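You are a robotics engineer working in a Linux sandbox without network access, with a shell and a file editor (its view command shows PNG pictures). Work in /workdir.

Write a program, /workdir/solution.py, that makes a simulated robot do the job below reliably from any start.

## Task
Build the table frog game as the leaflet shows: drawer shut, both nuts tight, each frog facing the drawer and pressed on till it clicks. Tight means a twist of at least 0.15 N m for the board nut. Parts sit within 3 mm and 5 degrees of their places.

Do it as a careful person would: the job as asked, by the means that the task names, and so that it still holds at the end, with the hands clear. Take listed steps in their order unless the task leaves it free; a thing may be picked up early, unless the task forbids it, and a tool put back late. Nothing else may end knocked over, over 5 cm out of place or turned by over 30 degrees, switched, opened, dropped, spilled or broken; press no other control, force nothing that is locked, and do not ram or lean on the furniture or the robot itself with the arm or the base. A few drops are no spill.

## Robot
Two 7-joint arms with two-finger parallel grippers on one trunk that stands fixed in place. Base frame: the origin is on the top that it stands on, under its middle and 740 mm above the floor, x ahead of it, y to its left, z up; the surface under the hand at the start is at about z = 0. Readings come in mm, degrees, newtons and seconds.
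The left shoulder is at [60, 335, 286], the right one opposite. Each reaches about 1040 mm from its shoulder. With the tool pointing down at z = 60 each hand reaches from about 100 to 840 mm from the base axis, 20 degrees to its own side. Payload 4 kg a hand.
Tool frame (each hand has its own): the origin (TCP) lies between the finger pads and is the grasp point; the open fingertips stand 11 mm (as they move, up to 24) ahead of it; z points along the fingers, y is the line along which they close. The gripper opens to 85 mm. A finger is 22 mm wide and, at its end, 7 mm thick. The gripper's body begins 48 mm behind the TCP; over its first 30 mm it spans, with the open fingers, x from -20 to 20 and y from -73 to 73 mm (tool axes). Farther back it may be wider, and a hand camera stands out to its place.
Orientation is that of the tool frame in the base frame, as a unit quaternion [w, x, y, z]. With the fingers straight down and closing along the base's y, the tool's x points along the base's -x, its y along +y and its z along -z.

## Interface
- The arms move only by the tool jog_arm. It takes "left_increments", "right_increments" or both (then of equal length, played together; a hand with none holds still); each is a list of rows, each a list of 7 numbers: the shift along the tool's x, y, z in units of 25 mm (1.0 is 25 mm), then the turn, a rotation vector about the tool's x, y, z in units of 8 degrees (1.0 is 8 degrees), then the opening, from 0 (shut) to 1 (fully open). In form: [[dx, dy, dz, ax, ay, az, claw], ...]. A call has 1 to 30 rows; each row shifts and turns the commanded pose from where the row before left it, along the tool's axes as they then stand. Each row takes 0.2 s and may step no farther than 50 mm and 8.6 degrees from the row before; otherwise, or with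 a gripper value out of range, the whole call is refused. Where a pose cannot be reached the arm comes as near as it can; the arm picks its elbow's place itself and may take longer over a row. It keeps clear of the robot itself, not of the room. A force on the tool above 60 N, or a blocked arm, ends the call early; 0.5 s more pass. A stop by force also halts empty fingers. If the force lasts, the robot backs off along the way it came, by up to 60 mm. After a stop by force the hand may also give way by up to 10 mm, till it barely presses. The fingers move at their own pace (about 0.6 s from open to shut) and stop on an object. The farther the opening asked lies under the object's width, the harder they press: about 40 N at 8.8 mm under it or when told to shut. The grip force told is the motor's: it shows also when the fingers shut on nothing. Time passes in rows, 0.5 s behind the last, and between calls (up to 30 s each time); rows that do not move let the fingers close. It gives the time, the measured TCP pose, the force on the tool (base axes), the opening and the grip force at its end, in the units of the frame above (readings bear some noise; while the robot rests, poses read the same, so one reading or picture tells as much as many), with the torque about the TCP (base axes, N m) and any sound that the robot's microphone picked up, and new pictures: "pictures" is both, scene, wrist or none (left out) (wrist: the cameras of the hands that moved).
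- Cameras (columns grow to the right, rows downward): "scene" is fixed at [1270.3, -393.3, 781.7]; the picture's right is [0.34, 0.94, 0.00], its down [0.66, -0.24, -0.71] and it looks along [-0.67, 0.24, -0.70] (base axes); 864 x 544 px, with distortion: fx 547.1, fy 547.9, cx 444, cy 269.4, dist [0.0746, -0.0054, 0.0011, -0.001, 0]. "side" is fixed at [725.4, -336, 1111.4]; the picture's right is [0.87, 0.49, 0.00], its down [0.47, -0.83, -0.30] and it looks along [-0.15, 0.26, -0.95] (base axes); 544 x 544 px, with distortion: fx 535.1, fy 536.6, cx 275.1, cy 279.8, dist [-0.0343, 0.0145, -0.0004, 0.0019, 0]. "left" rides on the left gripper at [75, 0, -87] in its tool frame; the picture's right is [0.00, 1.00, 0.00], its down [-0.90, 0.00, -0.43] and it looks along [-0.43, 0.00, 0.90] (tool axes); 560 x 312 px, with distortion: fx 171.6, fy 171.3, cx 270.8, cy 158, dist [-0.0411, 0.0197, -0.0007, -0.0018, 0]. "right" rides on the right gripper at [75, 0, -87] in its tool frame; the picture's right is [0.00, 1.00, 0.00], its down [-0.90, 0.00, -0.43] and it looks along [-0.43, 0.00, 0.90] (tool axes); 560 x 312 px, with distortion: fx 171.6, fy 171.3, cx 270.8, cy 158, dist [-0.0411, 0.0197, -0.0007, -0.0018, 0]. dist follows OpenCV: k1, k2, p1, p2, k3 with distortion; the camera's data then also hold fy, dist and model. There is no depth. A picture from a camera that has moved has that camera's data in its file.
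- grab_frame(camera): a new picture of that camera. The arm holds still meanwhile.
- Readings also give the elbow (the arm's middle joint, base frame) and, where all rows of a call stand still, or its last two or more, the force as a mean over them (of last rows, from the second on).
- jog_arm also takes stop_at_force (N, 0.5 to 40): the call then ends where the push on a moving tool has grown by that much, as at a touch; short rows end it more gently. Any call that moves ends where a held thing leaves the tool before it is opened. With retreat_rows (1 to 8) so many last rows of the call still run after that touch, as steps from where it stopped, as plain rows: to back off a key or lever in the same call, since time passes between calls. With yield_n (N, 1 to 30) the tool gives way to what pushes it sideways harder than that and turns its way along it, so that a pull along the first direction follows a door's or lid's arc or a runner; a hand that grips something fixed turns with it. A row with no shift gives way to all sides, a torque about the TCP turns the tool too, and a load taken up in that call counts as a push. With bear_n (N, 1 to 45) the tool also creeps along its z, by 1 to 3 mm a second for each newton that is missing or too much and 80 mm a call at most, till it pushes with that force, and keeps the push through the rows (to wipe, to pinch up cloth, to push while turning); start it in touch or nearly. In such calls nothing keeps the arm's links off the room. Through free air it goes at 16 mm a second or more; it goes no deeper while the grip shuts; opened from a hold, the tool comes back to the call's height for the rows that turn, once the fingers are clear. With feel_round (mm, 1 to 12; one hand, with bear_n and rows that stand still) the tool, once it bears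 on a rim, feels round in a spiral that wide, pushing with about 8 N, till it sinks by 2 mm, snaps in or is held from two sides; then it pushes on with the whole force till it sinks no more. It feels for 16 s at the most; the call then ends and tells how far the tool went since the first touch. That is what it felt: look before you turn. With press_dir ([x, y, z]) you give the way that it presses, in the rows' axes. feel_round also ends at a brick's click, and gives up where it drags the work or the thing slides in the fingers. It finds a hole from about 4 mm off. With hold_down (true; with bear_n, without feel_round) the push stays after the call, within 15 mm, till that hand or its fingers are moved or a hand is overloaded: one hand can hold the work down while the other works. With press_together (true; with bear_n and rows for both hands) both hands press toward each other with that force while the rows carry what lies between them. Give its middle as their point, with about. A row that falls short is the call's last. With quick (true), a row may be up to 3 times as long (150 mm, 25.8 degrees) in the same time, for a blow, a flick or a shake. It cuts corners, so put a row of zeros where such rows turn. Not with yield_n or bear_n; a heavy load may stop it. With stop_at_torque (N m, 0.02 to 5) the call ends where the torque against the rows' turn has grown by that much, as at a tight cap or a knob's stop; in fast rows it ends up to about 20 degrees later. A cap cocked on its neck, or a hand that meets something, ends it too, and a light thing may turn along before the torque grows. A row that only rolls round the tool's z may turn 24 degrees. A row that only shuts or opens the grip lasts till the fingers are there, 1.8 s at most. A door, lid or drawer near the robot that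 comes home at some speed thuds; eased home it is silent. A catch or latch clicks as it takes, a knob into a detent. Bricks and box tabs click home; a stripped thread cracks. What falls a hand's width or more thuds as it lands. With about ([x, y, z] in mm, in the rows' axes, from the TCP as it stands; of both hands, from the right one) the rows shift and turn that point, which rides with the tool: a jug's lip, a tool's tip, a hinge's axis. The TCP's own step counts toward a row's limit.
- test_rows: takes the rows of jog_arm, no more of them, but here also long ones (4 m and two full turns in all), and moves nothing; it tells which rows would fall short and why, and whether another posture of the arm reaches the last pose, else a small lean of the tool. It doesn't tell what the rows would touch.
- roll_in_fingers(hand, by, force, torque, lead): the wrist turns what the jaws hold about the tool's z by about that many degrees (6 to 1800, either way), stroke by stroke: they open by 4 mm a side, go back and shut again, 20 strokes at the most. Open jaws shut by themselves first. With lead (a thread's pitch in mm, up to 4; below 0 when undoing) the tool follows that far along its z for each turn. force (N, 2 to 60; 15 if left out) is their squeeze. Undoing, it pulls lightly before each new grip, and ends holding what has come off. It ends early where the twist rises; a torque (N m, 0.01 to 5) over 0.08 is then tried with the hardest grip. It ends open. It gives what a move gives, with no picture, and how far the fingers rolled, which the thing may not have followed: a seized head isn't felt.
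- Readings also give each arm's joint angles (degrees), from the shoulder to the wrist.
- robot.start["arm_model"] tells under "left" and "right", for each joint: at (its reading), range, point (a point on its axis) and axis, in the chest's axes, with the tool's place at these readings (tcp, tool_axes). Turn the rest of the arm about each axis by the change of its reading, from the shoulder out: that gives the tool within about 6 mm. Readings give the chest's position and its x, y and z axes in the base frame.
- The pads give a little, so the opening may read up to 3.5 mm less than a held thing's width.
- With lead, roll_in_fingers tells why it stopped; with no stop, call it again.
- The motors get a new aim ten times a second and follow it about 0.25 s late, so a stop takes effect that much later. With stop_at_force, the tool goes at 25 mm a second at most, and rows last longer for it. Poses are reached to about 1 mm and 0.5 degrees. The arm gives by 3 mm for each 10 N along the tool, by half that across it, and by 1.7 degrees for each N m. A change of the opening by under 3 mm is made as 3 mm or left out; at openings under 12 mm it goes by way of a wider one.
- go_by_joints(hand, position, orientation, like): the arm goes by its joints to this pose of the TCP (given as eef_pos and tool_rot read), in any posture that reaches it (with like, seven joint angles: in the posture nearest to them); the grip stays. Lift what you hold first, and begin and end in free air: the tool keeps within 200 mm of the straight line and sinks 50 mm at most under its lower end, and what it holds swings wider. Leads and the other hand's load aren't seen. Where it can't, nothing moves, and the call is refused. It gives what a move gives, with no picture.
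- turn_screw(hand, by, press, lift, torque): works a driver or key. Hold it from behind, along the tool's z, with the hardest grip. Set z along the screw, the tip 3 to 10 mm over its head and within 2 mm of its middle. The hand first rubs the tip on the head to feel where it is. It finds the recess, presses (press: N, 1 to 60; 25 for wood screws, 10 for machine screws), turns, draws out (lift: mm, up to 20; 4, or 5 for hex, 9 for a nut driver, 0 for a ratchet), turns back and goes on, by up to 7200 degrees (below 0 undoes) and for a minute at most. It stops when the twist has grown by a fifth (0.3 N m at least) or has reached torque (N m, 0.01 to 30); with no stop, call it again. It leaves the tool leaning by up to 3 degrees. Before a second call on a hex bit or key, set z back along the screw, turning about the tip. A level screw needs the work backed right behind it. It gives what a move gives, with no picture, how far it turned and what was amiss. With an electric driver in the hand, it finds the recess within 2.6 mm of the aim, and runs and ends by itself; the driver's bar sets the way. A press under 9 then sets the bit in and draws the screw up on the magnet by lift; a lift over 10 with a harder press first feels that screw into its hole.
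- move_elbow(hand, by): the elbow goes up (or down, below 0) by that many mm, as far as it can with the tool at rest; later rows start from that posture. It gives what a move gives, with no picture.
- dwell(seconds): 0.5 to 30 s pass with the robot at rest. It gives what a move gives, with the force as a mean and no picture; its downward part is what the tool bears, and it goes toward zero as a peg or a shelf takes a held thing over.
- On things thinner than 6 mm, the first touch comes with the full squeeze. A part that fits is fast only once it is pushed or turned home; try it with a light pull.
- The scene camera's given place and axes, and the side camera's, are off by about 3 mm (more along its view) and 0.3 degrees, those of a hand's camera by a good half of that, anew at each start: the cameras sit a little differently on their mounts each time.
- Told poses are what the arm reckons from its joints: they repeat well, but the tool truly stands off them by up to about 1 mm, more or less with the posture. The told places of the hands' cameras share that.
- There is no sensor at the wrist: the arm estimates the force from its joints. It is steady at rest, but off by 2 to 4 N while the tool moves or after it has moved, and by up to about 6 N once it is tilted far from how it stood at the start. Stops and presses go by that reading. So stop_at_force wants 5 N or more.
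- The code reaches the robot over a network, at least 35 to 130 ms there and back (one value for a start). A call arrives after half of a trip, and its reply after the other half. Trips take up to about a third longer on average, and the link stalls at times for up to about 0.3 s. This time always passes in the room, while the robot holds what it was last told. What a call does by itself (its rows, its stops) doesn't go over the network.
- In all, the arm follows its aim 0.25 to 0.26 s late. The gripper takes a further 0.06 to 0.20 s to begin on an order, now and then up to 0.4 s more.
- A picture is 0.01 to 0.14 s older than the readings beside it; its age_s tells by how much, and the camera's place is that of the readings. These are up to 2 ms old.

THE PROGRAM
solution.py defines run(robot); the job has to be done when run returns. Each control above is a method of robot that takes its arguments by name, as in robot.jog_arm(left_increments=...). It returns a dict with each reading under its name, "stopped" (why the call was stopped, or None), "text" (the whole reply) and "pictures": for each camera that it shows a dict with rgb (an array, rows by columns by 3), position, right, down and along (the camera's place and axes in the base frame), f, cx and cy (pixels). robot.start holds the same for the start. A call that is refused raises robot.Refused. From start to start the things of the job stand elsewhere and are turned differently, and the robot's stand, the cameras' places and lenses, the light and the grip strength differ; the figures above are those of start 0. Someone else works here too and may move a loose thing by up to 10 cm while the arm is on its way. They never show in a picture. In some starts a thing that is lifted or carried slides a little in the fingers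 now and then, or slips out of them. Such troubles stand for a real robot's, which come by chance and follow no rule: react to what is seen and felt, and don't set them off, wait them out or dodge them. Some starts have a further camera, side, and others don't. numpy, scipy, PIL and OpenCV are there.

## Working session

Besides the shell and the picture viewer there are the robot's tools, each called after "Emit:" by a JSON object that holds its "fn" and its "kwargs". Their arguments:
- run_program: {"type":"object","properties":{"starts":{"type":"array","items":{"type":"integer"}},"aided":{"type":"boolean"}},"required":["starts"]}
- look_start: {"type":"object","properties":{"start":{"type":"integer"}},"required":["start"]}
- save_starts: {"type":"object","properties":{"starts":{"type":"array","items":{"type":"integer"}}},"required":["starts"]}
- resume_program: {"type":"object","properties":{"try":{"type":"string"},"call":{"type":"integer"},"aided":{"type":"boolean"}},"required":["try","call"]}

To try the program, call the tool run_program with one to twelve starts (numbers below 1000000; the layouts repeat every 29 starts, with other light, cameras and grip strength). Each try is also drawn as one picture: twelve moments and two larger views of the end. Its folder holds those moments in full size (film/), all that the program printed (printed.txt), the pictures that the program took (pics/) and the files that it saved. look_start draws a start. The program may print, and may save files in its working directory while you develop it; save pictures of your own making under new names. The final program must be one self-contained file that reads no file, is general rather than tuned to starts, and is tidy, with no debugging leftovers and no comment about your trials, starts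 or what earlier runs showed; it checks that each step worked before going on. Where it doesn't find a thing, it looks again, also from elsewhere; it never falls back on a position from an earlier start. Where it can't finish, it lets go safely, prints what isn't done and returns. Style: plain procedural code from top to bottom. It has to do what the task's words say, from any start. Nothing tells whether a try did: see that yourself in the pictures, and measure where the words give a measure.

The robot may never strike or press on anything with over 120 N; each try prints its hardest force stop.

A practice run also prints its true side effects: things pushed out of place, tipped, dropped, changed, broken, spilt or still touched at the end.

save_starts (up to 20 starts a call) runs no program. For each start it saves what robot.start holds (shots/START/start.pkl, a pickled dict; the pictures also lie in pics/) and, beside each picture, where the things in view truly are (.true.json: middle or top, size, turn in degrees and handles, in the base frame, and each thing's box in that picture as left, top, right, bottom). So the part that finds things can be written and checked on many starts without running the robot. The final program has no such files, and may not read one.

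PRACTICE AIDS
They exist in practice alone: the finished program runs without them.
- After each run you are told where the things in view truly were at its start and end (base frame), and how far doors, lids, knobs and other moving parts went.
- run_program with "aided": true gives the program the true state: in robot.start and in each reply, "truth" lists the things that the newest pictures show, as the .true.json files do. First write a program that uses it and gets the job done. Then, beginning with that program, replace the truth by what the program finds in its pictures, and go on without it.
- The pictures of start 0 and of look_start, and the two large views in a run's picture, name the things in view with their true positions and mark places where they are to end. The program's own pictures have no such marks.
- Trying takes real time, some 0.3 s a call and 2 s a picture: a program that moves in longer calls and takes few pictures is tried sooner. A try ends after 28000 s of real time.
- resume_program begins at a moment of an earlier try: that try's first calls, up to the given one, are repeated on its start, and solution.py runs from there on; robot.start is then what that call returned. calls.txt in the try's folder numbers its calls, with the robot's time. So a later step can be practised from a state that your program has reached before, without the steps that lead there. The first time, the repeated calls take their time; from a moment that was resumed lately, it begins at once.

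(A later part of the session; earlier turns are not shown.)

```bash
cd /workdir && cat dev/j_job.py dev/k_run.py
```

```text
# ---------------------------------------------------------------- the job

PLACES = {  # in the leaflet's order: what each part goes into, its pose in that, and how deep it goes in
    "drawer": ("cabinet", shift(0, -25, 11), 126),
    "divider 1": ("drawer", flat(-26, 17, 90, 5), 29), "divider 2": ("drawer", flat(26, 17, 90, 5), 29),
    "board": ("cabinet", shift(0, -12.5, 62), 14),
    "nut 1": ("cabinet", shift(-88, -42, 70), 6), "nut 2": ("cabinet", shift(88, -42, 70), 6),
    "small frog 1": ("board", shift(-60, 32.5, 8), 7), "small frog 2": ("board", shift(60, 32.5, 8), 7),
    "big frog": ("board", shift(0, 32.5, 8), 7),
    "wheel": ("board", shift(0, -27.5, 16.3), 11),
    "backboard": ("cabinet", shift(0, 63, 62), 18)}
WORKROOM = [block(-95, 95, -75, 75, 0, 150), block(-100, 100, -255, -75, 0, 150),  # the cabinet and the drawer's way to it
            block(-88, 88, -42, -42, 250, 400, 100)]  # the hand as it turns the nuts


def home_of(name):
    base, goal, _ = PLACES[name]
    return pose_of(base) @ goal


def track_of(name):
    """The poses through which a part is led to its place."""
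    if name == "drawer":
        return [home_of(name) @ shift(0, -out, up) for out, up in ((140, 70), (140, 2), (90, 2), (35, 2))]
    return [raised(home_of(name), height) for height in (PLACES[name][2] + 55, PLACES[name][2] + 15, 0)]


def is_in(name):
    return S["things"][name]["on"] == PLACES[name][0]


def sits(name):
    """Whether a part is in its place, as last seen; a nut or the wheel may be turned about its axis."""
    home, T = home_of(name), pose_of(name)
    far = np.linalg.norm(apply(home, kind_of(name)["middle"]) - apply(T, kind_of(name)["middle"]))
    axes = {"nut": [2], "wheel": [0]}.get(S["things"][name]["kind"], [0, 1, 2])
    return is_in(name) and far < 2.5 and all(home[:3, i] @ T[:3, i] > np.cos(np.radians(4)) for i in axes)


def note_place(name):
    """Notes it if a part that was looked for anew lies in its place, on the last of its way there, or in the holder."""
    part = kind_of(name)
    places = [PLACES[name]] if name in PLACES else []
    if name.startswith(("divider", "backboard")):
        places += [("holder", shift(0, y, 10), 3) for y in (-50, 0, 50)]
    point, way = ((0, 70, 0), (0, -1, 0)) if name == "drawer" else ((0, 0, 0), UP) if name.startswith(("divider", "backboard")) else (part["middle"], UP)
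    for base, goal, depth in places:
        for flip in part["flips"][:1 if name == "backboard" else None]:
            off = inv(pose_of(base) @ goal) @ pose_of(name) @ flip
            out = (apply(off, point) - point) * [base != "holder", 1, 1]
            turned_right = off[0, 0] > 0.98 or name.startswith(("nut", "small frog", "big frog"))
            near = np.linalg.norm(np.cross(out, way)) < (10 if name == "drawer" else 4) and out @ way < depth + 1
            if near and turned_right and (off[2, 2] > 0.975 or name == "wheel") and abs(off[0, 3]) < 30:
                upright = base == "holder" and name != "backboard"
                return put(name, pose_of(base) @ goal @ (shift(off[0, 3]) if upright else off), base)
    return None


def hindrances():
    """With the cabinet where it is now thought to be: how many parts no grip would get at in their turn.

    It is infinite if a part couldn't be led to its place."""
    count = 0
    for name, (base, _, _) in PLACES.items():
        options = workable(name, finals(name), track_of(name), "put")
        if not options or (name == "backboard" and is_found(name) and not takings(name, options)):
            return np.inf
        count += is_found(name) and not takings(name, options_for(name))
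        put(name, home_of(name), base)
    return count


def plan_workplace():
    """A pose for the cabinet with room to work on it, and the loose things that are in the way there."""
    now = on_table(KINDS["cabinet"], pose_of("cabinet"))
    poses = np.concatenate([[now], *table_poses(80, 25, range(0, 360, 15))])
    cost = awkwardness(poses[:, :2, 3]) + 0.01 * np.linalg.norm(poses[:, :2, 3] - now[:2, 3], axis=1)
    cost[1:] += S["bother"]
    loose = [name for name in PLACES if S["things"][name]["on"] is None and name != "drawer"]
    fixed = clearance(poses, WORKROOM, thing_blocks("cabinet", "drawer", *loose) + POST + [*map(column, HANDS)], 60.0)
    if not S["things"]["drawer"]["on"]:
        fixed[1:] = np.minimum(fixed, clearance(poses, WORKROOM[:1], solids_of("drawer"), 70.0) - 10)[1:]
    cost += np.where((fixed > 8) & (off_known_table((poses @ shift(0, -170))[:, :2, 3], 50) == 0), 0.3 * (60 - fixed), np.inf)
    keep = np.flatnonzero(np.isfinite(cost))
    in_way = np.array([clearance(poses[keep], WORKROOM, solids_of(name)) < 8 for name in loose])
    cost = cost[keep] + np.array([50 if name == "board" else 25 for name in loose]) @ in_way
    taking = takings("cabinet", options_for("cabinet"))
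    things, plans = S["things"], []
    for i in np.argsort(cost)[:40]:
        if plans and (len(plans) == 8 or cost[i] > min(plans)[0]):
            break
        T, blocking = poses[keep[i]], [name for name, hit in zip(loose, in_way[:, i]) if hit]
        S["things"] = {name: {**thing, "pose": AWAY} if name in blocking else dict(thing) for name, thing in things.items()}
        movable = keep[i] == 0 or workable("cabinet", taking, downward(T), "put")
        put("cabinet", T)
        hindered = hindrances() if movable else np.inf
        S["things"] = things
        if np.isfinite(hindered):
            plans.append((cost[i] + 40 * hindered, keep[i], T, blocking))
    if not plans:
        raise Trouble("there is no room to work on the cabinet")
    _, index, T, blocking = min(plans)
    DBG('workplace', P(T), 'stay' if index == 0 else 'move', blocking, ['%.0f' % plan[0] for plan in plans])
    return T, blocking, index > 0


def place_cabinet():
    """Makes room to work on the cabinet, by moving it or what lies near it."""
    for _ in range(7):
        T, blocking, move = plan_workplace()
        blocking = [name for name in map(held_by, HANDS) if name not in (None, "cabinet")] + blocking
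        if blocking:
            move_aside(blocking[0], finals(blocking[0]), placed(T, WORKROOM))
        elif move or S["things"]["cabinet"]["on"]:
            set_down(fetch("cabinet", downward(T)), T)
            S["bother"] += 20
        else:
            return
    raise Trouble("the cabinet didn't get to a place with room")


def leave(hand, T):
    """Lets go of a part that has been put in, and looks how it sits."""
    name = held_by(hand)
    let_go(hand)
    put(name, T, PLACES[name][0])
    locate(pictures_of_work(hand, 3), name)
    DBG('  left', name, D(inv(home_of(name)) @ pose_of(name)))


def slide_in(hand, name):
    """Leads the held drawer in, one corner first: that nudges the cabinet into line if it is a little off."""
    base, goal, _ = PLACES[name]

    def at(out, aside=0.0, askew=0.0):
        return goal @ flat(80 + aside, 76 - out, askew, 2) @ shift(-80, -76)

    watch(hand, apply(pose_of(base), (0, -55, 50)), apply(turn("z", yaw_of(pose_of(base))), (0, 105, -68)))
    aim(hand, base, raised(at(140), 13))
    aim(hand, base, at(133, -3, 5))
    for stage in ([at(118, -3, 5), at(118, 1.2, 5), at(116, 0.8), at(100, 0.3)], [at(36)]):
        glide(hand, *[holding(name, pose_of(base) @ T) for T in stage], pace=3, stop_at_force=12)
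        look_at_work(hand, base, 3)
        DBG('  slid', D(inv(pose_of(base) @ stage[-1]) @ pose_of(name)), S["now"][hand + "_ft_force"])
    if gap(pose_of(name), pose_of(base) @ at(36))[0] > 25:
        glide(hand, holding(name, pose_of(base) @ at(140)), pace=4, stop_at_force=12)
        raise Trouble(f"the {name} doesn't go into the {base}")


def fit_drawer(name):
    """Slides the drawer in as far as the fingers allow, then pushes it shut by its knob."""
    base = PLACES[name][0]
    if not is_in(name):
        if S["things"][name]["on"] not in HANDS or not workable(name, takings(name, []), track_of(name), "put"):
            place_cabinet()
        hand = fetch(name, track_of(name))
        slide_in(hand, name)
        leave(hand, home_of(name) @ shift(0, (inv(home_of(name)) @ pose_of(name))[1, 3]))
    pushes = grips((0, -87, 17), 0, 90, (0,), 0) + grips((0, -88, 17), 0, 90, (-15, 15, -30, 30), 0)
    home = home_of(name)
    hand, push = reach_for(name, pushes, [home, pose_of(name) @ shift(0, -12)])
    glide(hand, home @ shift(0, 4) @ push, pace=4, stop_at_force=8)
    DBG('  pushed', D(inv(home) @ tool(hand) @ inv(push)), S["now"][hand + "_ft_force"])
    put(name, home @ shift(0, min(0, (inv(home) @ tool(hand) @ inv(push))[1, 3])), base)
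    back = shift(*-15 * home[:3, 1]) @ tool(hand)
    glide(hand, back, backed(back, 70), pace=15)
    S["lost"].add(name)


def lower_in(name):
    """Lowers a part into its place."""
    hand = fetch(name, track_of(name))
    if name.startswith(("divider", "backboard")):
        watch(hand, pose_of(name)[:3, 3] - 20 * UP, -75 * UP)
    insert(hand, *PLACES[name])
    leave(hand, home_of(name) if gap(home_of(name), pose_of(name))[0] < 4 else pose_of(name))


def fit_nut(name):
    """Sets a nut on its stud and turns it down till it is tight."""
    base, goal, depth = PLACES[name]
    if is_in(name):
        hand, _ = reach_for(name, finals(name), [raised(home_of(name), 3.5)])
    else:
        hand = fetch(name, track_of(name))
        aim(hand, base, raised(goal, depth + 4))
        glide(hand, holding(name, home_of(name)), pace=3, stop_at_force=6)
        DBG('  nut down', D(inv(home_of(name)) @ pose_of(name)), S["now"][hand + "_ft_force"])
        look_at_work(hand, base, 1)
        put(name, raised(home_of(name), depth), base)
    height = finals(name)[0]["pose"][2, 3] + 3.5
    S["claw"][hand] = 38
    for _ in range(5):
        stopped = call("roll_in_fingers", hand=hand, by=1800, force=20, torque=0.25, lead=1)
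        DBG('  rolled', D(inv(home_of(name) @ shift(0, 0, height)) @ tool(hand) @ DOWN), opening_of(hand))
        if stopped:
            break
        glide(hand, home_of(name) @ flat(0, 0, yaw_of(inv(home_of(name)) @ tool(hand) @ DOWN), height) @ DOWN, pace=2)
    if "twist" in str(stopped):
        put(name, home_of(name), base)
        S["fast"].add(name)
    glide(hand, backed(tool(hand), 70), pace=15)
    S["lost"].add(name)


def fit_frog(name):
    """Sets a frog on its peg; once it is seen there, takes it by its body, turns it to the front and presses it on."""
    base, goal, depth = PLACES[name]
    if name not in S["fast"] and not (is_in(name) and gap(pose_of(name), home_of(name))[0] < 3):
        hand = fetch(name, track_of(name))
        S["clicks"] = 0
        insert(hand, base, raised(goal, 2), depth - 2)
        leave(hand, home_of(name))
    else:
        askew = yaw_of(inv(home_of(name)) @ pose_of(name))
        taken = home_of(name) @ turn("z", askew)
        righted = taken @ turn("z", -np.clip(askew, -50, 50))
        hand, grip = reach_for(name, kind_of(name)["presses"], [righted, taken])
        set_claw(hand, 0)
        if opening_of(hand) < 0.7 * kind_of(name)["presses"][0]["width"]:
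            S["lost"].add(name)
            raise Trouble(f"the fingers didn't get hold of the {name}")
        DBG('  body', '%.1f' % askew, D(inv(taken @ grip) @ tool(hand)), opening_of(hand))
        glide(hand, tool(hand) @ inv(taken @ grip) @ righted @ grip, stop_at_torque=0.3)
        put(name, righted, base)
        for force in (20, 30, 38, 45, 45):
            if not S["clicks"] and abs(askew) < 5:
                bear(hand, -UP, force, 8)
                DBG('  pressed', force, (inv(home_of(name)) @ tool(hand) @ shift(0, 0, fingertip(opening_of(hand))))[:3, 3], S["now"][hand + "_ft_force"], opening_of(hand))
        set_claw(hand, kind_of(name)["presses"][0]["gape"])
        glide(hand, backed(tool(hand), 70), pace=15)
    if S["clicks"]:
        S["fast"].add(name)
    S["lost"].add(name)


def is_done(name):
    return sits(name) and (name in S["fast"] or not name.startswith(("nut", "small frog", "big frog")))


def check():
    """Looks at the game from all sides, and more closely at each part that shows and isn't seen in its place."""
    views = views_round(apply(pose_of("cabinet"), (0, 0, 70)), 4, 240)
    for name in ("drawer", "small frog 1", "small frog 2", "big frog", "wheel", "backboard"):
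        seen = S["things"][name]["pose"]
        with suppress(Trouble):
            locate(views, name)
        DBG('  check', name, D(inv(home_of(name)) @ pose_of(name)))
        if is_done(name):
            S["things"][name]["pose"] = seen
        else:
            S["lost"].add(name)
    find_lost()
    return all(map(is_done, PLACES))


def clear_hands():
    """Puts down what the hands still hold, as gently as can be, and takes them away."""
    for hand in HANDS:
        name = held_by(hand)
        try:
            _, option, T = plan_stopover(name, takings(name, []), options_for(name), ()) if name else (0, None, None)
            if option:
                carry(name, option)
                set_down(hand, T)
        except Trouble as trouble:
            print(trouble)
        try:
            if held_by(hand):
                glide(hand, raised(tool(hand), -tool(hand)[2, 3]), pace=5, stop_at_force=7)
                let_go(hand)
            park(hand)
        except Trouble as trouble:
            print(trouble)


def persist(step, tries):
    """Repeats a step, after looking for what was lost, until it tells that it is done."""
    for _ in range(tries):
        try:
            find_lost()
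            if step():
                return True
        except Trouble as trouble:
            print(f"{trouble}"[:50])
            DBG('TROUBLE', trouble)
            for name in filter(None, map(held_by, HANDS)):
                blame(S["things"][name]["grip"], 10)
    return False


def build():
    """Puts in, in the leaflet's order, each part that isn't in its place yet; then checks the whole."""
    for name in PLACES:
        step = {"drawer": fit_drawer, "nut": fit_nut, "small frog": fit_frog, "big frog": fit_frog}.get(S["things"][name]["kind"], lower_in)
        if not persist(lambda: is_done(name) or step(name), 20):
            raise Stuck(f"the {name} doesn't get into its place")
        checkpoint(name)
    return check()


def run(robot):
    dev_begin(robot)
    try:
        if not persist(survey, 3):
            raise Stuck("the parts aren't to be seen clearly")
        checkpoint('survey')
        if not persist(build, 3):
            raise Stuck("not all parts stay in their places")
        print("The game is built.")
    except Stuck as reason:
        print(f"Not finished: {reason}. Not in place: {', '.join(name for name in PLACES if not is_done(name))}.")
    finally:
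        clear_hands()
        true_report()
```

```bash
cd /workdir && sed -n 268,335p dev/i_handle.py; cat tools/ed.py; cat dev/x_dbg.py
```

```text
    travel(option["hand"], option["take"])


def pick(name, option):
    """Takes a thing with this hand and grip, and lifts it."""
    hand = option["hand"]
    blame(option, 15)
    DBG('pick', name, option["key"], '%.0f' % option["cost"], P(pose_of(name)), P(pose_of(name) @ option["pose"]))
    planned = pose_of(name) @ option["pose"]
    come_near(option, name)
    locate([look(hand)], name)
    if max(gap(planned, pose_of(name) @ option["pose"])) > 10:
        raise Trouble(f"the {name} lies otherwise than it seemed")
    grasp = pose_of(name) @ option["pose"] @ option["slant"]
    glide(hand, backed(grasp, 60), backed(grasp, 30), pace=12)
    glide(hand, grasp, pace=5, stop_at_force=10)
    arrived = gap(tool(hand), grasp)[0] < 3
    if arrived:
        glide(hand, blend(grasp, pose_of(name) @ option["pose"], 0.65), pace=2)
        set_claw(hand, 0)
    DBG('  grasp', D(inv(grasp) @ tool(hand)), 'opening', opening_of(hand), 'of', option["width"], S["now"][hand + "_grip_force"])
    if not arrived or abs(opening_of(hand) - option["width"] + 1) > 4.5:
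        set_claw(hand, option["gape"])
        glide(hand, backed(tool(hand), 70), pace=15)
        S["lost"].add(name)
        raise Trouble(f"the fingers didn't get hold of the {name}")
    bearer, gape, lifted = S["things"][name]["on"], S["things"][name].get("grip", option)["gape"], way_out(name)
    x, _, z = (inv(tool(hand)) @ pose_of(name) @ option["pose"])[:3, 3]
    S["things"][name].update(on=hand, pose=shift(x, 0, z) @ inv(option["pose"]), grip=option)
    if bearer in HANDS:
        set_claw(bearer, gape)
        glide(bearer, backed(tool(bearer), 70), pace=12)
    elif not bearer and len(lifted) == 2:
        glide(hand, raised(tool(hand), 25), pace=6)
    elif glide(hand, raised(tool(hand), lifted[0][2, 3] - lifted[-1][2, 3]), pace=4, stop_at_force=9 if bearer else 18):
        let_go(hand)
        put(name, pose_of(name), bearer)
        S["lost"].add(name)
        raise Trouble(f"the {name} is stuck")
    if bearer not in HANDS and len(lifted) == 2:
        glide(hand, backed(tool(hand), 45), pace=12)
    blame(option, -15)
    see_held([look(hand)], hand)


def holding(name, T):
    """The tool pose that brings a held thing into this pose."""
    return T @ inv(S["things"][name]["pose"])


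def set_down(hand, T):
    """Lowers the held thing onto the table."""
    name = held_by(hand)
    see_held([look(hand)], hand)
    glide(hand, holding(name, raised(T, 60)), holding(name, raised(T, 20)), pace=12)
    glide(hand, holding(name, raised(T, -2)), pace=4, stop_at_force=7)
    DBG('  set down', name, D(inv(T) @ pose_of(name)), S["now"][hand + "_ft_force"])
    if pose_of(name)[2, 3] - T[2, 3] > (20 if has_failed(S["things"][name]["grip"]) else 7):
        glide(hand, raised(tool(hand), 60), pace=12)
        raise Trouble(f"something is in the way under the {name}")
    let_go(hand)
    put(name, on_table(kind_of(name), pose_of(name)))
    locate([look(hand)], name)


def carry(name, option):
    """Takes a thing, unless the hand has it already, and brings it to the start of the option's track."""
    if not held_by(option["hand"]):

def sub(f,a,b,n=1):
    p=f'/workdir/dev/{f}.py'; s=open(p).read(); assert s.count(a)>=1,(f,a); open(p,'w').write(s.replace(a,b) if n==0 else s.replace(a,b,n))
def redef(f,name,text):
    import re
    p=f'/workdir/dev/{f}.py'; s=open(p).read(); m=re.search(r'^def %s\(.*?(?=\n\n\n|\Z)'%name,s,re.S|re.M); assert m,(f,name)
    tail=s[m.end():]; open(p,'w').write(s[:m.start()]+text.strip('\n')+(tail if tail else '\n') if text.strip() else s[:m.start()]+tail.lstrip('\n'))


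import pickle, time, sys, os
np.set_printoptions(precision=2, suppress=True, linewidth=170)
def P(T):
    return '[%.1f %.1f %.1f | yaw %.1f tilt %.1f]' % (*T[:3, 3], yaw_of(T), np.degrees(np.arccos(min(1, abs(T[2, 2])))))
def D(T):
    return '[%.2f %.2f %.2f | %.2f %.2f %.2f]' % (*T[:3, 3], *rotvec(T))
def DBG(*a):
    line = '%6.1f c%d ' % (S['now'].get('t', 0), S.get('calls', 0)) + ' '.join(str(x) for x in a)
    if S.get('log'): open('log.txt', 'a').write(line + '\n')
    else: print(line)
TRUE_KIND = {'frog game cabinet': 'cabinet', 'lane drawer': 'drawer', 'lane divider': 'divider', 'painted backboard': 'backboard', 'hole board': 'board', 'mill wheel': 'wheel', 'board nut': 'nut', 'big brass frog': 'big frog', 'small brass frog': 'small frog', 'leaflet': 'leaflet', 'board holder': 'holder'}
def things_from_truth(truth):
    S['things'] = {}
    count = {}
    for t in truth:
        k = TRUE_KIND[t['name']]; count[k] = count.get(k, 0) + 1
        name = k + ' %d' % count[k] if k in ('divider', 'nut', 'small frog') else k
        T = flat(*t['centre'][:2], t['yaw'], 10 if k in ('divider', 'backboard') else 0)
        S['things'][name] = {'kind': k, 'on': None, 'pose': T, 'true': t}
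    if 'holder' not in S['things']:
        S['things']['holder'] = {'kind': 'holder', 'on': None, 'pose': pose_of('backboard') @ shift(0, -50, -10)}
CENTRE = {'cabinet': (0, 0, 40), 'backboard': (0, 0, 64), 'divider': (0, 0, 15.5), 'drawer': (0, 0, 19), 'board': (0, 0, 18.5), 'wheel': (0, 0, 12.7), 'nut': (0, 0, 6.5), 'big frog': (0, -1.7, 28), 'small frog': (0, -1.2, 21.5), 'holder': (0, 0, 11)}
def ERR(name, T):
    kind = S['things'][name]['kind']; c = apply(T, CENTRE.get(kind, (0, 0, 0)))
    ts = [t for t in S.get('truth', []) if TRUE_KIND.get(t['name']) == kind]
    if not ts: return ''
    t = min(ts, key=lambda t: np.linalg.norm(c - t['centre']))
    e = c - t['centre']; dy = (yaw_of(T) - t['yaw'] + KINDS[kind]['symmetry'] / 2) % KINDS[kind]['symmetry'] - KINDS[kind]['symmetry'] / 2
    dt = np.degrees(np.arccos(np.clip(T[2, 2], -1, 1))) - t['tilt']
    return 'ERR%s %.1f %.1f %.1f y%.1f t%.1f' % ('!' if np.abs(e).max() > 2.5 or (kind not in ('nut',) and t['tilt'] < 20 and abs(dy) > 3) else '', *e, dy, dt)
def save_view(name, view):
    pickle.dump({k: v for k, v in view.items() if k != 'soft'}, open(name + '.pkl', 'wb'))
class Spy:
    """counts calls and logs stops"""
    def __init__(self, robot): self.robot = robot; self.Refused = robot.Refused; self.start = robot.start
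    def __getattr__(self, name):
        def f(**k):
            S['calls'] = S.get('calls', 0) + 1
            try: r = getattr(self.robot, name)(**k)
            except self.Refused as e:
                S['calls'] -= 1; DBG('    REFUSED', name, e, {a: np.round(b, 1) for a, b in k.items() if 'increments' not in a and a != 'hand'}, 'from', joints(k['hand']) if 'hand' in k else ''); raise
            if r.get('truth'): S['truth'] = r['truth']
            extra = [l for l in r.get('text', '').split('\n') if l and not l.startswith(('left_', 'right_', 't:', 'chest', 'stops so far')) and 'joints allow' not in l] if name != 'grab_frame' else []
            if r.get('stopped') or extra: DBG('    <%s>' % name, {a: b for a, b in k.items() if 'increments' not in a and a not in ('position', 'orientation', 'like')}, ' / '.join(extra).replace('the force on the tool changed by as much as was asked', 'touch').replace("; the commanded pose now lies on the row's line, as far along as the tool got", '')[:600])
            return r
        return f
_look = look
def look(camera):
    v = _look(camera)
    S['pics'] = S.get('pics', 0) + 1
    if S.get('log'):
        w = {k: x for k, x in v.items() if k not in ('soft',)}; w['things'] = {n: dict(t) for n, t in S['things'].items()}; w['poses'] = {n: pose_of(n) for n in S['things']}; w['S'] = {k: x for k, x in S.items() if k not in ('robot', 'now', 'ground')}; w['now'] = {k: x for k, x in S['now'].items() if k not in ('pictures', 'truth', 'arm_model')}
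        pickle.dump(w, open('v%04d.pkl' % S['calls'], 'wb'))
    return v
def checkpoint(name):
    pickle.dump({k: v for k, v in S.items() if k not in ('robot', 'now', 'ground')}, open('ck_%s.pkl' % name.replace(' ', '_'), 'wb'))
    DBG('== checkpoint', name, 'cpu %.0f' % time.process_time(), 'pics', S.get('pics'))
def dev_begin(robot, ck=None):
    if ck:
        d = pickle.load(open(ck, 'rb')); S.update(d.get('S', d)); S.update(robot=Spy(robot), now=robot.start, ground=TABLE)
        robot.start.setdefault('pictures', {}); robot.start['pictures'] = dict.fromkeys(['scene'])
    else: begin(Spy(robot))
    S['log'] = True


def true_report():
    truth = {}
    for camera in ('scene', 'side', 'left', 'right'):
        try: r = S['robot'].robot.grab_frame(camera=camera)
        except Exception as e: continue
        for t in r.get('truth') or []: truth[t['name'], tuple(t['centre'])] = t
    pickle.dump(list(truth.values()), open('truth_end.pkl', 'wb'))
```

```bash
cd /workdir && cat dev/a_math.py dev/b_kin.py dev/c_shapes.py
```

```text
from contextlib import suppress
from functools import lru_cache

import cv2
import numpy as np
from scipy import fft, ndimage
from scipy.spatial.transform import Rotation

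HANDS = ("left", "right")
UP = np.array([0.0, 0.0, 1.0])
RANDOM = np.random.default_rng(0)
S = {}  # what the program knows: the last readings, the places of things, what the hands hold


# ---------------------------------------------------------------- poses (4 x 4, mm and degrees)

def unit(v):
    v = np.asarray(v, float)
    return v / np.maximum(np.linalg.norm(v, axis=-1, keepdims=True), 1e-9)


def shift(x=0.0, y=0.0, z=0.0):
    T = np.eye(4)
    T[:3, 3] = x, y, z
    return T


def turn(axis, degrees):
    T = np.eye(4)
    axis = np.eye(3)["xyz".index(axis)] if isinstance(axis, str) else unit(axis)
    T[:3, :3] = Rotation.from_rotvec(axis * np.radians(degrees)).as_matrix()
    return T


def flat(x, y, yaw, z=0.0):
    return shift(x, y, z) @ turn("z", yaw)


def inv(T):
    return np.linalg.inv(T)


def apply(T, points):
    return np.asarray(points, float) @ T[:3, :3].T + T[:3, 3]


def yaw_of(T):
    return float(np.degrees(np.arctan2(T[1, 0], T[0, 0])))


def wrap(degrees):
    return (degrees + 180.0) % 360.0 - 180.0


def rotvec(T):
    return np.degrees(Rotation.from_matrix(T[:3, :3]).as_rotvec())


def gap(A, B):
    """Distance and angle between two poses."""
    return float(np.linalg.norm(A[:3, 3] - B[:3, 3])), float(np.linalg.norm(rotvec(inv(A) @ B)))


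def nudge(v):
    """The pose made of a shift v[:3] and a rotation vector v[3:]."""
    T = shift(*v[:3])
    T[:3, :3] = Rotation.from_rotvec(np.radians(v[3:])).as_matrix()
    return T


def blend(A, B, share):
    T = A @ nudge([0, 0, 0, *(rotvec(inv(A) @ B) * share)])
    T[:3, 3] = A[:3, 3] + (B[:3, 3] - A[:3, 3]) * share
    return T


def raised(T, height):
    return shift(0, 0, height) @ T


def backed(T, distance):
    return T @ shift(0, 0, -distance)


DOWN = turn("y", 180)  # fingers down, closing along y, the camera toward -x


# ---------------------------------------------------------------- the arms

def read_arm(model, chest):
    """Joint points and axes of an arm at zero angles, in the base frame."""
    points = np.array(model["point"] + [model["tcp"]], float)
    axes = unit(model["axis"] + model["tool_axes"])
    for i, angle in enumerate(model["at"]):
        R = turn(axes[i], -angle)[:3, :3]
        points[i + 1:] = (points[i + 1:] - points[i]) @ R.T + points[i]
        axes[i + 1:] = axes[i + 1:] @ R.T
    return {"points": points + chest, "axes": np.round(axes[:7]), "tool": np.round(axes[7:]).T,
            "range": np.array(model["range"], float)}


def spin(axis, radians):
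    K = np.cross(np.eye(3), axis)
    return np.eye(3) + np.sin(radians)[:, None, None] * K + (1 - np.cos(radians))[:, None, None] * (K @ K)


def forward(hand, Q):
    """For each row of joint angles: the joints' points, their axes and the tool's pose."""
    arm = S["arm"][hand]
    Q = np.radians(np.atleast_2d(Q))
    R = np.tile(np.eye(3), (len(Q), 1, 1))
    points, axes = [np.tile(arm["points"][0], (len(Q), 1))], []
    for i in range(7):
        axes.append(R @ arm["axes"][i])
        R = R @ spin(arm["axes"][i], Q[:, i])
        points.append(points[-1] + R @ (arm["points"][i + 1] - arm["points"][i]))
    T = np.tile(np.eye(4), (len(Q), 1, 1))
    T[:, :3, :3], T[:, :3, 3] = R @ arm["tool"], points[-1]
    return np.stack(points, 1), np.stack(axes, 1), T


def follow(hand, Q, T, rounds=4):
    """Moves each row of joint angles, by as little as will do, to its tool pose; tells which arrived."""
    Q = np.array(np.atleast_2d(Q), float)
    for i in range(rounds + 1):
        points, axes, now = forward(hand, Q)
        miss = np.concatenate([(T[..., :3, 3] - now[:, :3, 3]) / 300, Rotation.from_matrix(
            T[..., :3, :3] @ now[:, :3, :3].transpose(0, 2, 1)).as_rotvec()], 1)
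        if i < rounds:
            J = np.concatenate([np.cross(axes, points[:, 7:] - points[:, :7]) / 300, axes], 2)
            step = J @ np.linalg.solve(J.transpose(0, 2, 1) @ J + 1e-4 * np.eye(6), miss[..., None])
            Q += np.clip(np.degrees(step[..., 0]), -25, 25)
    return Q, np.linalg.norm(miss, axis=1) < 0.003


def joint_room(hand, Q):
    """Degrees left to the nearest joint limit; a stretched elbow counts as a limit."""
    low, high = S["arm"][hand]["range"].T
    return np.minimum(Q - low - [0, 0, 0, 6, 0, 0, 0], high - Q).min(-1)


def zyz(R, flip):
    first = np.arctan2(flip * R[:, 1, 2], flip * R[:, 0, 2])
    last = np.arctan2(flip * R[:, 2, 1], -flip * R[:, 2, 0])
    return np.degrees(np.stack([first, flip * np.arccos(np.clip(R[:, 2, 2], -1, 1)), last], 1))


def postures(hand, poses, swivels=(0, -15, 15, -30, 30, -50, 50, -70, 70)):
    """Postures that reach the tool poses, as the poses' indices and the joint angles."""
    arm = S["arm"][hand]
    poses = np.reshape(poses, (-1, 4, 4))
    shoulder = arm["points"][1]
    upper, fore, tool = np.diff(arm["points"][[1, 3, 5, 7], 2])
    reach = poses[:, :3, 3] - tool * poses[:, :3, 2] - shoulder
    far = np.linalg.norm(reach, axis=1)
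    index = np.repeat(np.flatnonzero((far < upper + fore - 1) & (far > 230)), len(swivels))
    if not len(index):
        return index, np.zeros((0, 7))
    swivel = np.radians(np.resize(swivels, len(index)))[:, None]
    reach, far = reach[index], far[index, None]
    n = reach / far
    u = unit(UP - n * n[:, 2:])
    along = (far ** 2 + upper ** 2 - fore ** 2) / (2 * far)
    elbow = along * n + np.sqrt(upper ** 2 - along ** 2) * (np.cos(swivel) * u + np.sin(swivel) * np.cross(n, u))
    z1, z2 = unit(elbow), unit(reach - elbow)
    y = unit(np.cross(z1, z2))
    bend = np.degrees(np.arccos(np.sum(z1 * z2, 1)))[:, None]
    wrist = np.stack([np.cross(y, z2), y, z2], 1) @ poses[index, :3, :3] @ arm["tool"].T
    Q = np.concatenate([np.hstack([zyz(np.stack([np.cross(y, z1), y, z1], 2), a), bend, zyz(wrist, b)])
                        for a in (1, -1) for b in (1, -1)]) * arm["axes"].sum(1)
    index = np.tile(index, 4)
    keep = joint_room(hand, Q) > 0
    if not keep.any():
        return index[keep], Q[keep]
    index = index[keep]
    Q, arrived = follow(hand, Q[keep], poses[index], 3)
    keep = arrived & (joint_room(hand, Q) > 2)
    return index[keep], Q[keep]


# ---------------------------------------------------------------- shapes

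def block(x0, x1, y0, y1, z0, z1, radius=0.0):
    """A solid, as its frame, its half sizes and the radius by which it is padded all round."""
    return shift((x0 + x1) / 2, (y0 + y1) / 2, (z0 + z1) / 2), np.abs([x1 - x0, y1 - y0, z1 - z0]) / 2, radius


def rod(a, b, radius):
    way = np.subtract(b, a)
    frame = shift(*np.add(a, b) / 2) @ turn("z", np.degrees(np.arctan2(way[1], way[0])))
    frame = frame @ turn("y", np.degrees(np.arctan2(np.hypot(*way[:2]), way[2])))
    return frame, np.array([0, 0, np.linalg.norm(way) / 2]), radius


def placed(T, blocks):
    return [(T @ frame, half, radius) for frame, half, radius in blocks]


def line(a, b, radius=0.0, pitch=4.0):
    """Outline rows (point, direction, facing, radius) along an edge or, with a radius, a rod's two sides."""
    a, b = np.array(a, float), np.array(b, float)
    count = max(2, int(np.linalg.norm(b - a) / pitch))
    points = a + (b - a) * ((np.arange(count) + 0.5) / count)[:, None]
    return np.array([[*p, *unit(b - a), 0, 0, 0, r] for p in points for r in {radius, -radius}])


def ring(x, y, z, radius, count=24, facing=None):
    """Outline rows round a level circle; facing: (outward, upward) of the side from which it shows."""
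    angle = np.arange(count) * 2 * np.pi / count
    c, s, one = np.cos(angle), np.sin(angle), np.ones(count)
    out, upward = facing or (0, 0)
    return np.column_stack([x + radius * c, y + radius * s, z * one, -s, c, 0 * one,
                            out * c, out * s, upward * one, 0 * one])


def loop(x0, x1, y0, y1, z, pitch=4.0):
    corners = [(x0, y0, z), (x1, y0, z), (x1, y1, z), (x0, y1, z)]
    return np.concatenate([line(corners[i - 1], corners[i], pitch=pitch) for i in range(4)])


def uprights(x0, x1, y0, y1, z0, z1, pitch=4.0):
    return np.concatenate([line((x, y, z0), (x, y, z1), pitch=pitch) for x in (x0, x1) for y in (y0, y1)])


def cage(x0, x1, y0, y1, z0, z1, pitch=4.0):
    return np.concatenate([loop(x0, x1, y0, y1, z0, pitch), loop(x0, x1, y0, y1, z1, pitch),
                           uprights(x0, x1, y0, y1, z0, z1, pitch)])


def moved_outline(T, rows):
    return np.column_stack([apply(T, rows[:, :3]), rows[:, 3:6] @ T[:3, :3].T, rows[:, 6:9] @ T[:3, :3].T, rows[:, 9]])


def fingertip(opening):
    """How far the fingertips stand ahead of the TCP."""
    return float(np.sqrt(57.5 ** 2 - (opening / 2 - 5.7) ** 2) - 33)


def link(a, b, half_width, radius):
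    """A bar of a finger's linkage, between two (y, z) points of the tool's frame."""
    way = np.subtract(b, a)
    frame = shift(0, *np.add(a, b) / 2) @ turn("x", np.degrees(np.arctan2(way[1], way[0])))
    return frame, np.array([half_width - radius, np.linalg.norm(way) / 2, 0]), radius


def finger_blocks(opening):
    """Both fingers in the tool's frame: the pads and their linkages."""
    y, tip = opening / 2, fingertip(opening)
    swing = np.arccos((y - 5.7) / 57.5) - np.radians(49.9)
    knuckle = 30.6 + 31.5 * np.cos(swing) + 4.1 * np.sin(swing), -83.5 + 31.5 * np.sin(swing) - 4.1 * np.cos(swing)
    finger = [block(-11, 11, y, y + 7.5, tip - 38, tip), link((y + 7.5, tip - 42), (y + 25.5, tip - 51), 14, 6),
              link((y + 25.5, tip - 51), knuckle, 14, 6), link(knuckle, (30.6, -83.5), 14, 7),
              link((13.2, -77.5), (y + 7.5, tip - 44.5), 19.5, 6)]
    return finger + placed(turn("z", 180), finger)


@lru_cache(64)
def hand_blocks(opening):
    """The hand in the tool's frame: fingers, palm, body, the boxes on both sides of it and the wrist."""
    return finger_blocks(opening) + [
        block(-20, 20, -28, 28, -100, -48), rod((0, 0, -125), (0, 0, -310), 42), block(-52, -30, -21, 21, -124, -81),
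        block(30, 94, -15, 15, -120, -84), block(30, 82, -45, 45, -175, -138)]


UNKNOWN, GREY, WHITE, RED, BROWN, WOOD, BRASS, GREEN, BLUE, PAPER, PRINT = range(11)
EVIDENCE = np.array([  # for a colour that is expected (row), what it counts when this one is seen (column)
    # unknown grey white red brown wood brass green blue
    [0, 0, 0, 0, 0, 0, 0, 0, 0],
    [0, 0, 0, 0, 0, 0, 0, 0, 0],
    [0, -0.4, 1, -0.3, -0.3, -0.3, -0.3, -0.3, -0.3],
    [0, -1, -0.5, 1, 0.2, -0.4, -0.4, -0.5, -0.5],
    [0, -1, -1, 0.4, 1, 0.2, -0.3, -0.5, -0.5],
    [0, -1, -1, -0.4, 0.2, 1, 0.3, -0.5, -0.5],
    [0, -1, -0.2, -0.3, 0.3, 0.7, 1, -0.5, -0.5],
    [0, -0.7, -1, -0.3, -0.3, -0.3, -0.3, 1, -0.3],
    [0, -0.7, -1, 0, -0.3, -0.3, 0, 0, 1],
    [0, 0.3, 1, -1, -1, -1, -1, -1, -1],
    [0, -0.4, -0.7, 0.5, 0.5, 0.5, 1, 1, 0.4]])


def painted(colour, points):
    return np.column_stack([points, np.full(len(points), colour)])


def coat(colour, blocks, pitch):
    """Points (x, y, z, colour) all over the blocks' faces."""
    points = []
    for frame, half, _ in blocks:
        grid = np.stack(np.meshgrid(*(np.linspace(-1, 1, int(2 * h / pitch) + 2) for h in half)), -1).reshape(-1, 3)
        points.append(apply(frame, grid[np.abs(grid).max(1) == 1] * half))
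    return painted(colour, np.concatenate(points))


def coat_round(colour, shape, pitch, drum=False):
    """Points (x, y, z, colour) all over the image of the unit ball, or of the unit drum, under a 4 x 4 map."""
    size = np.linalg.norm(shape[:3, :3], axis=0).max()
    points = unit(coat(colour, [block(-size, size, -size, size, -size, size)], pitch * 1.3)[:, :3])
    if drum:
        points /= np.maximum(np.hypot(points[:, 0], points[:, 1]), np.abs(points[:, 2]))[:, None]
    return painted(colour, apply(shape, points))


def moved_skin(T, skin):
    return np.column_stack([apply(T, skin[:, :3]), skin[:, 3]])


def egg(x, y, z, a, b, c, tilt=0.0):
    return shift(x, y, z) @ turn("x", tilt) @ np.diag([a, b, c, 1.0])
```

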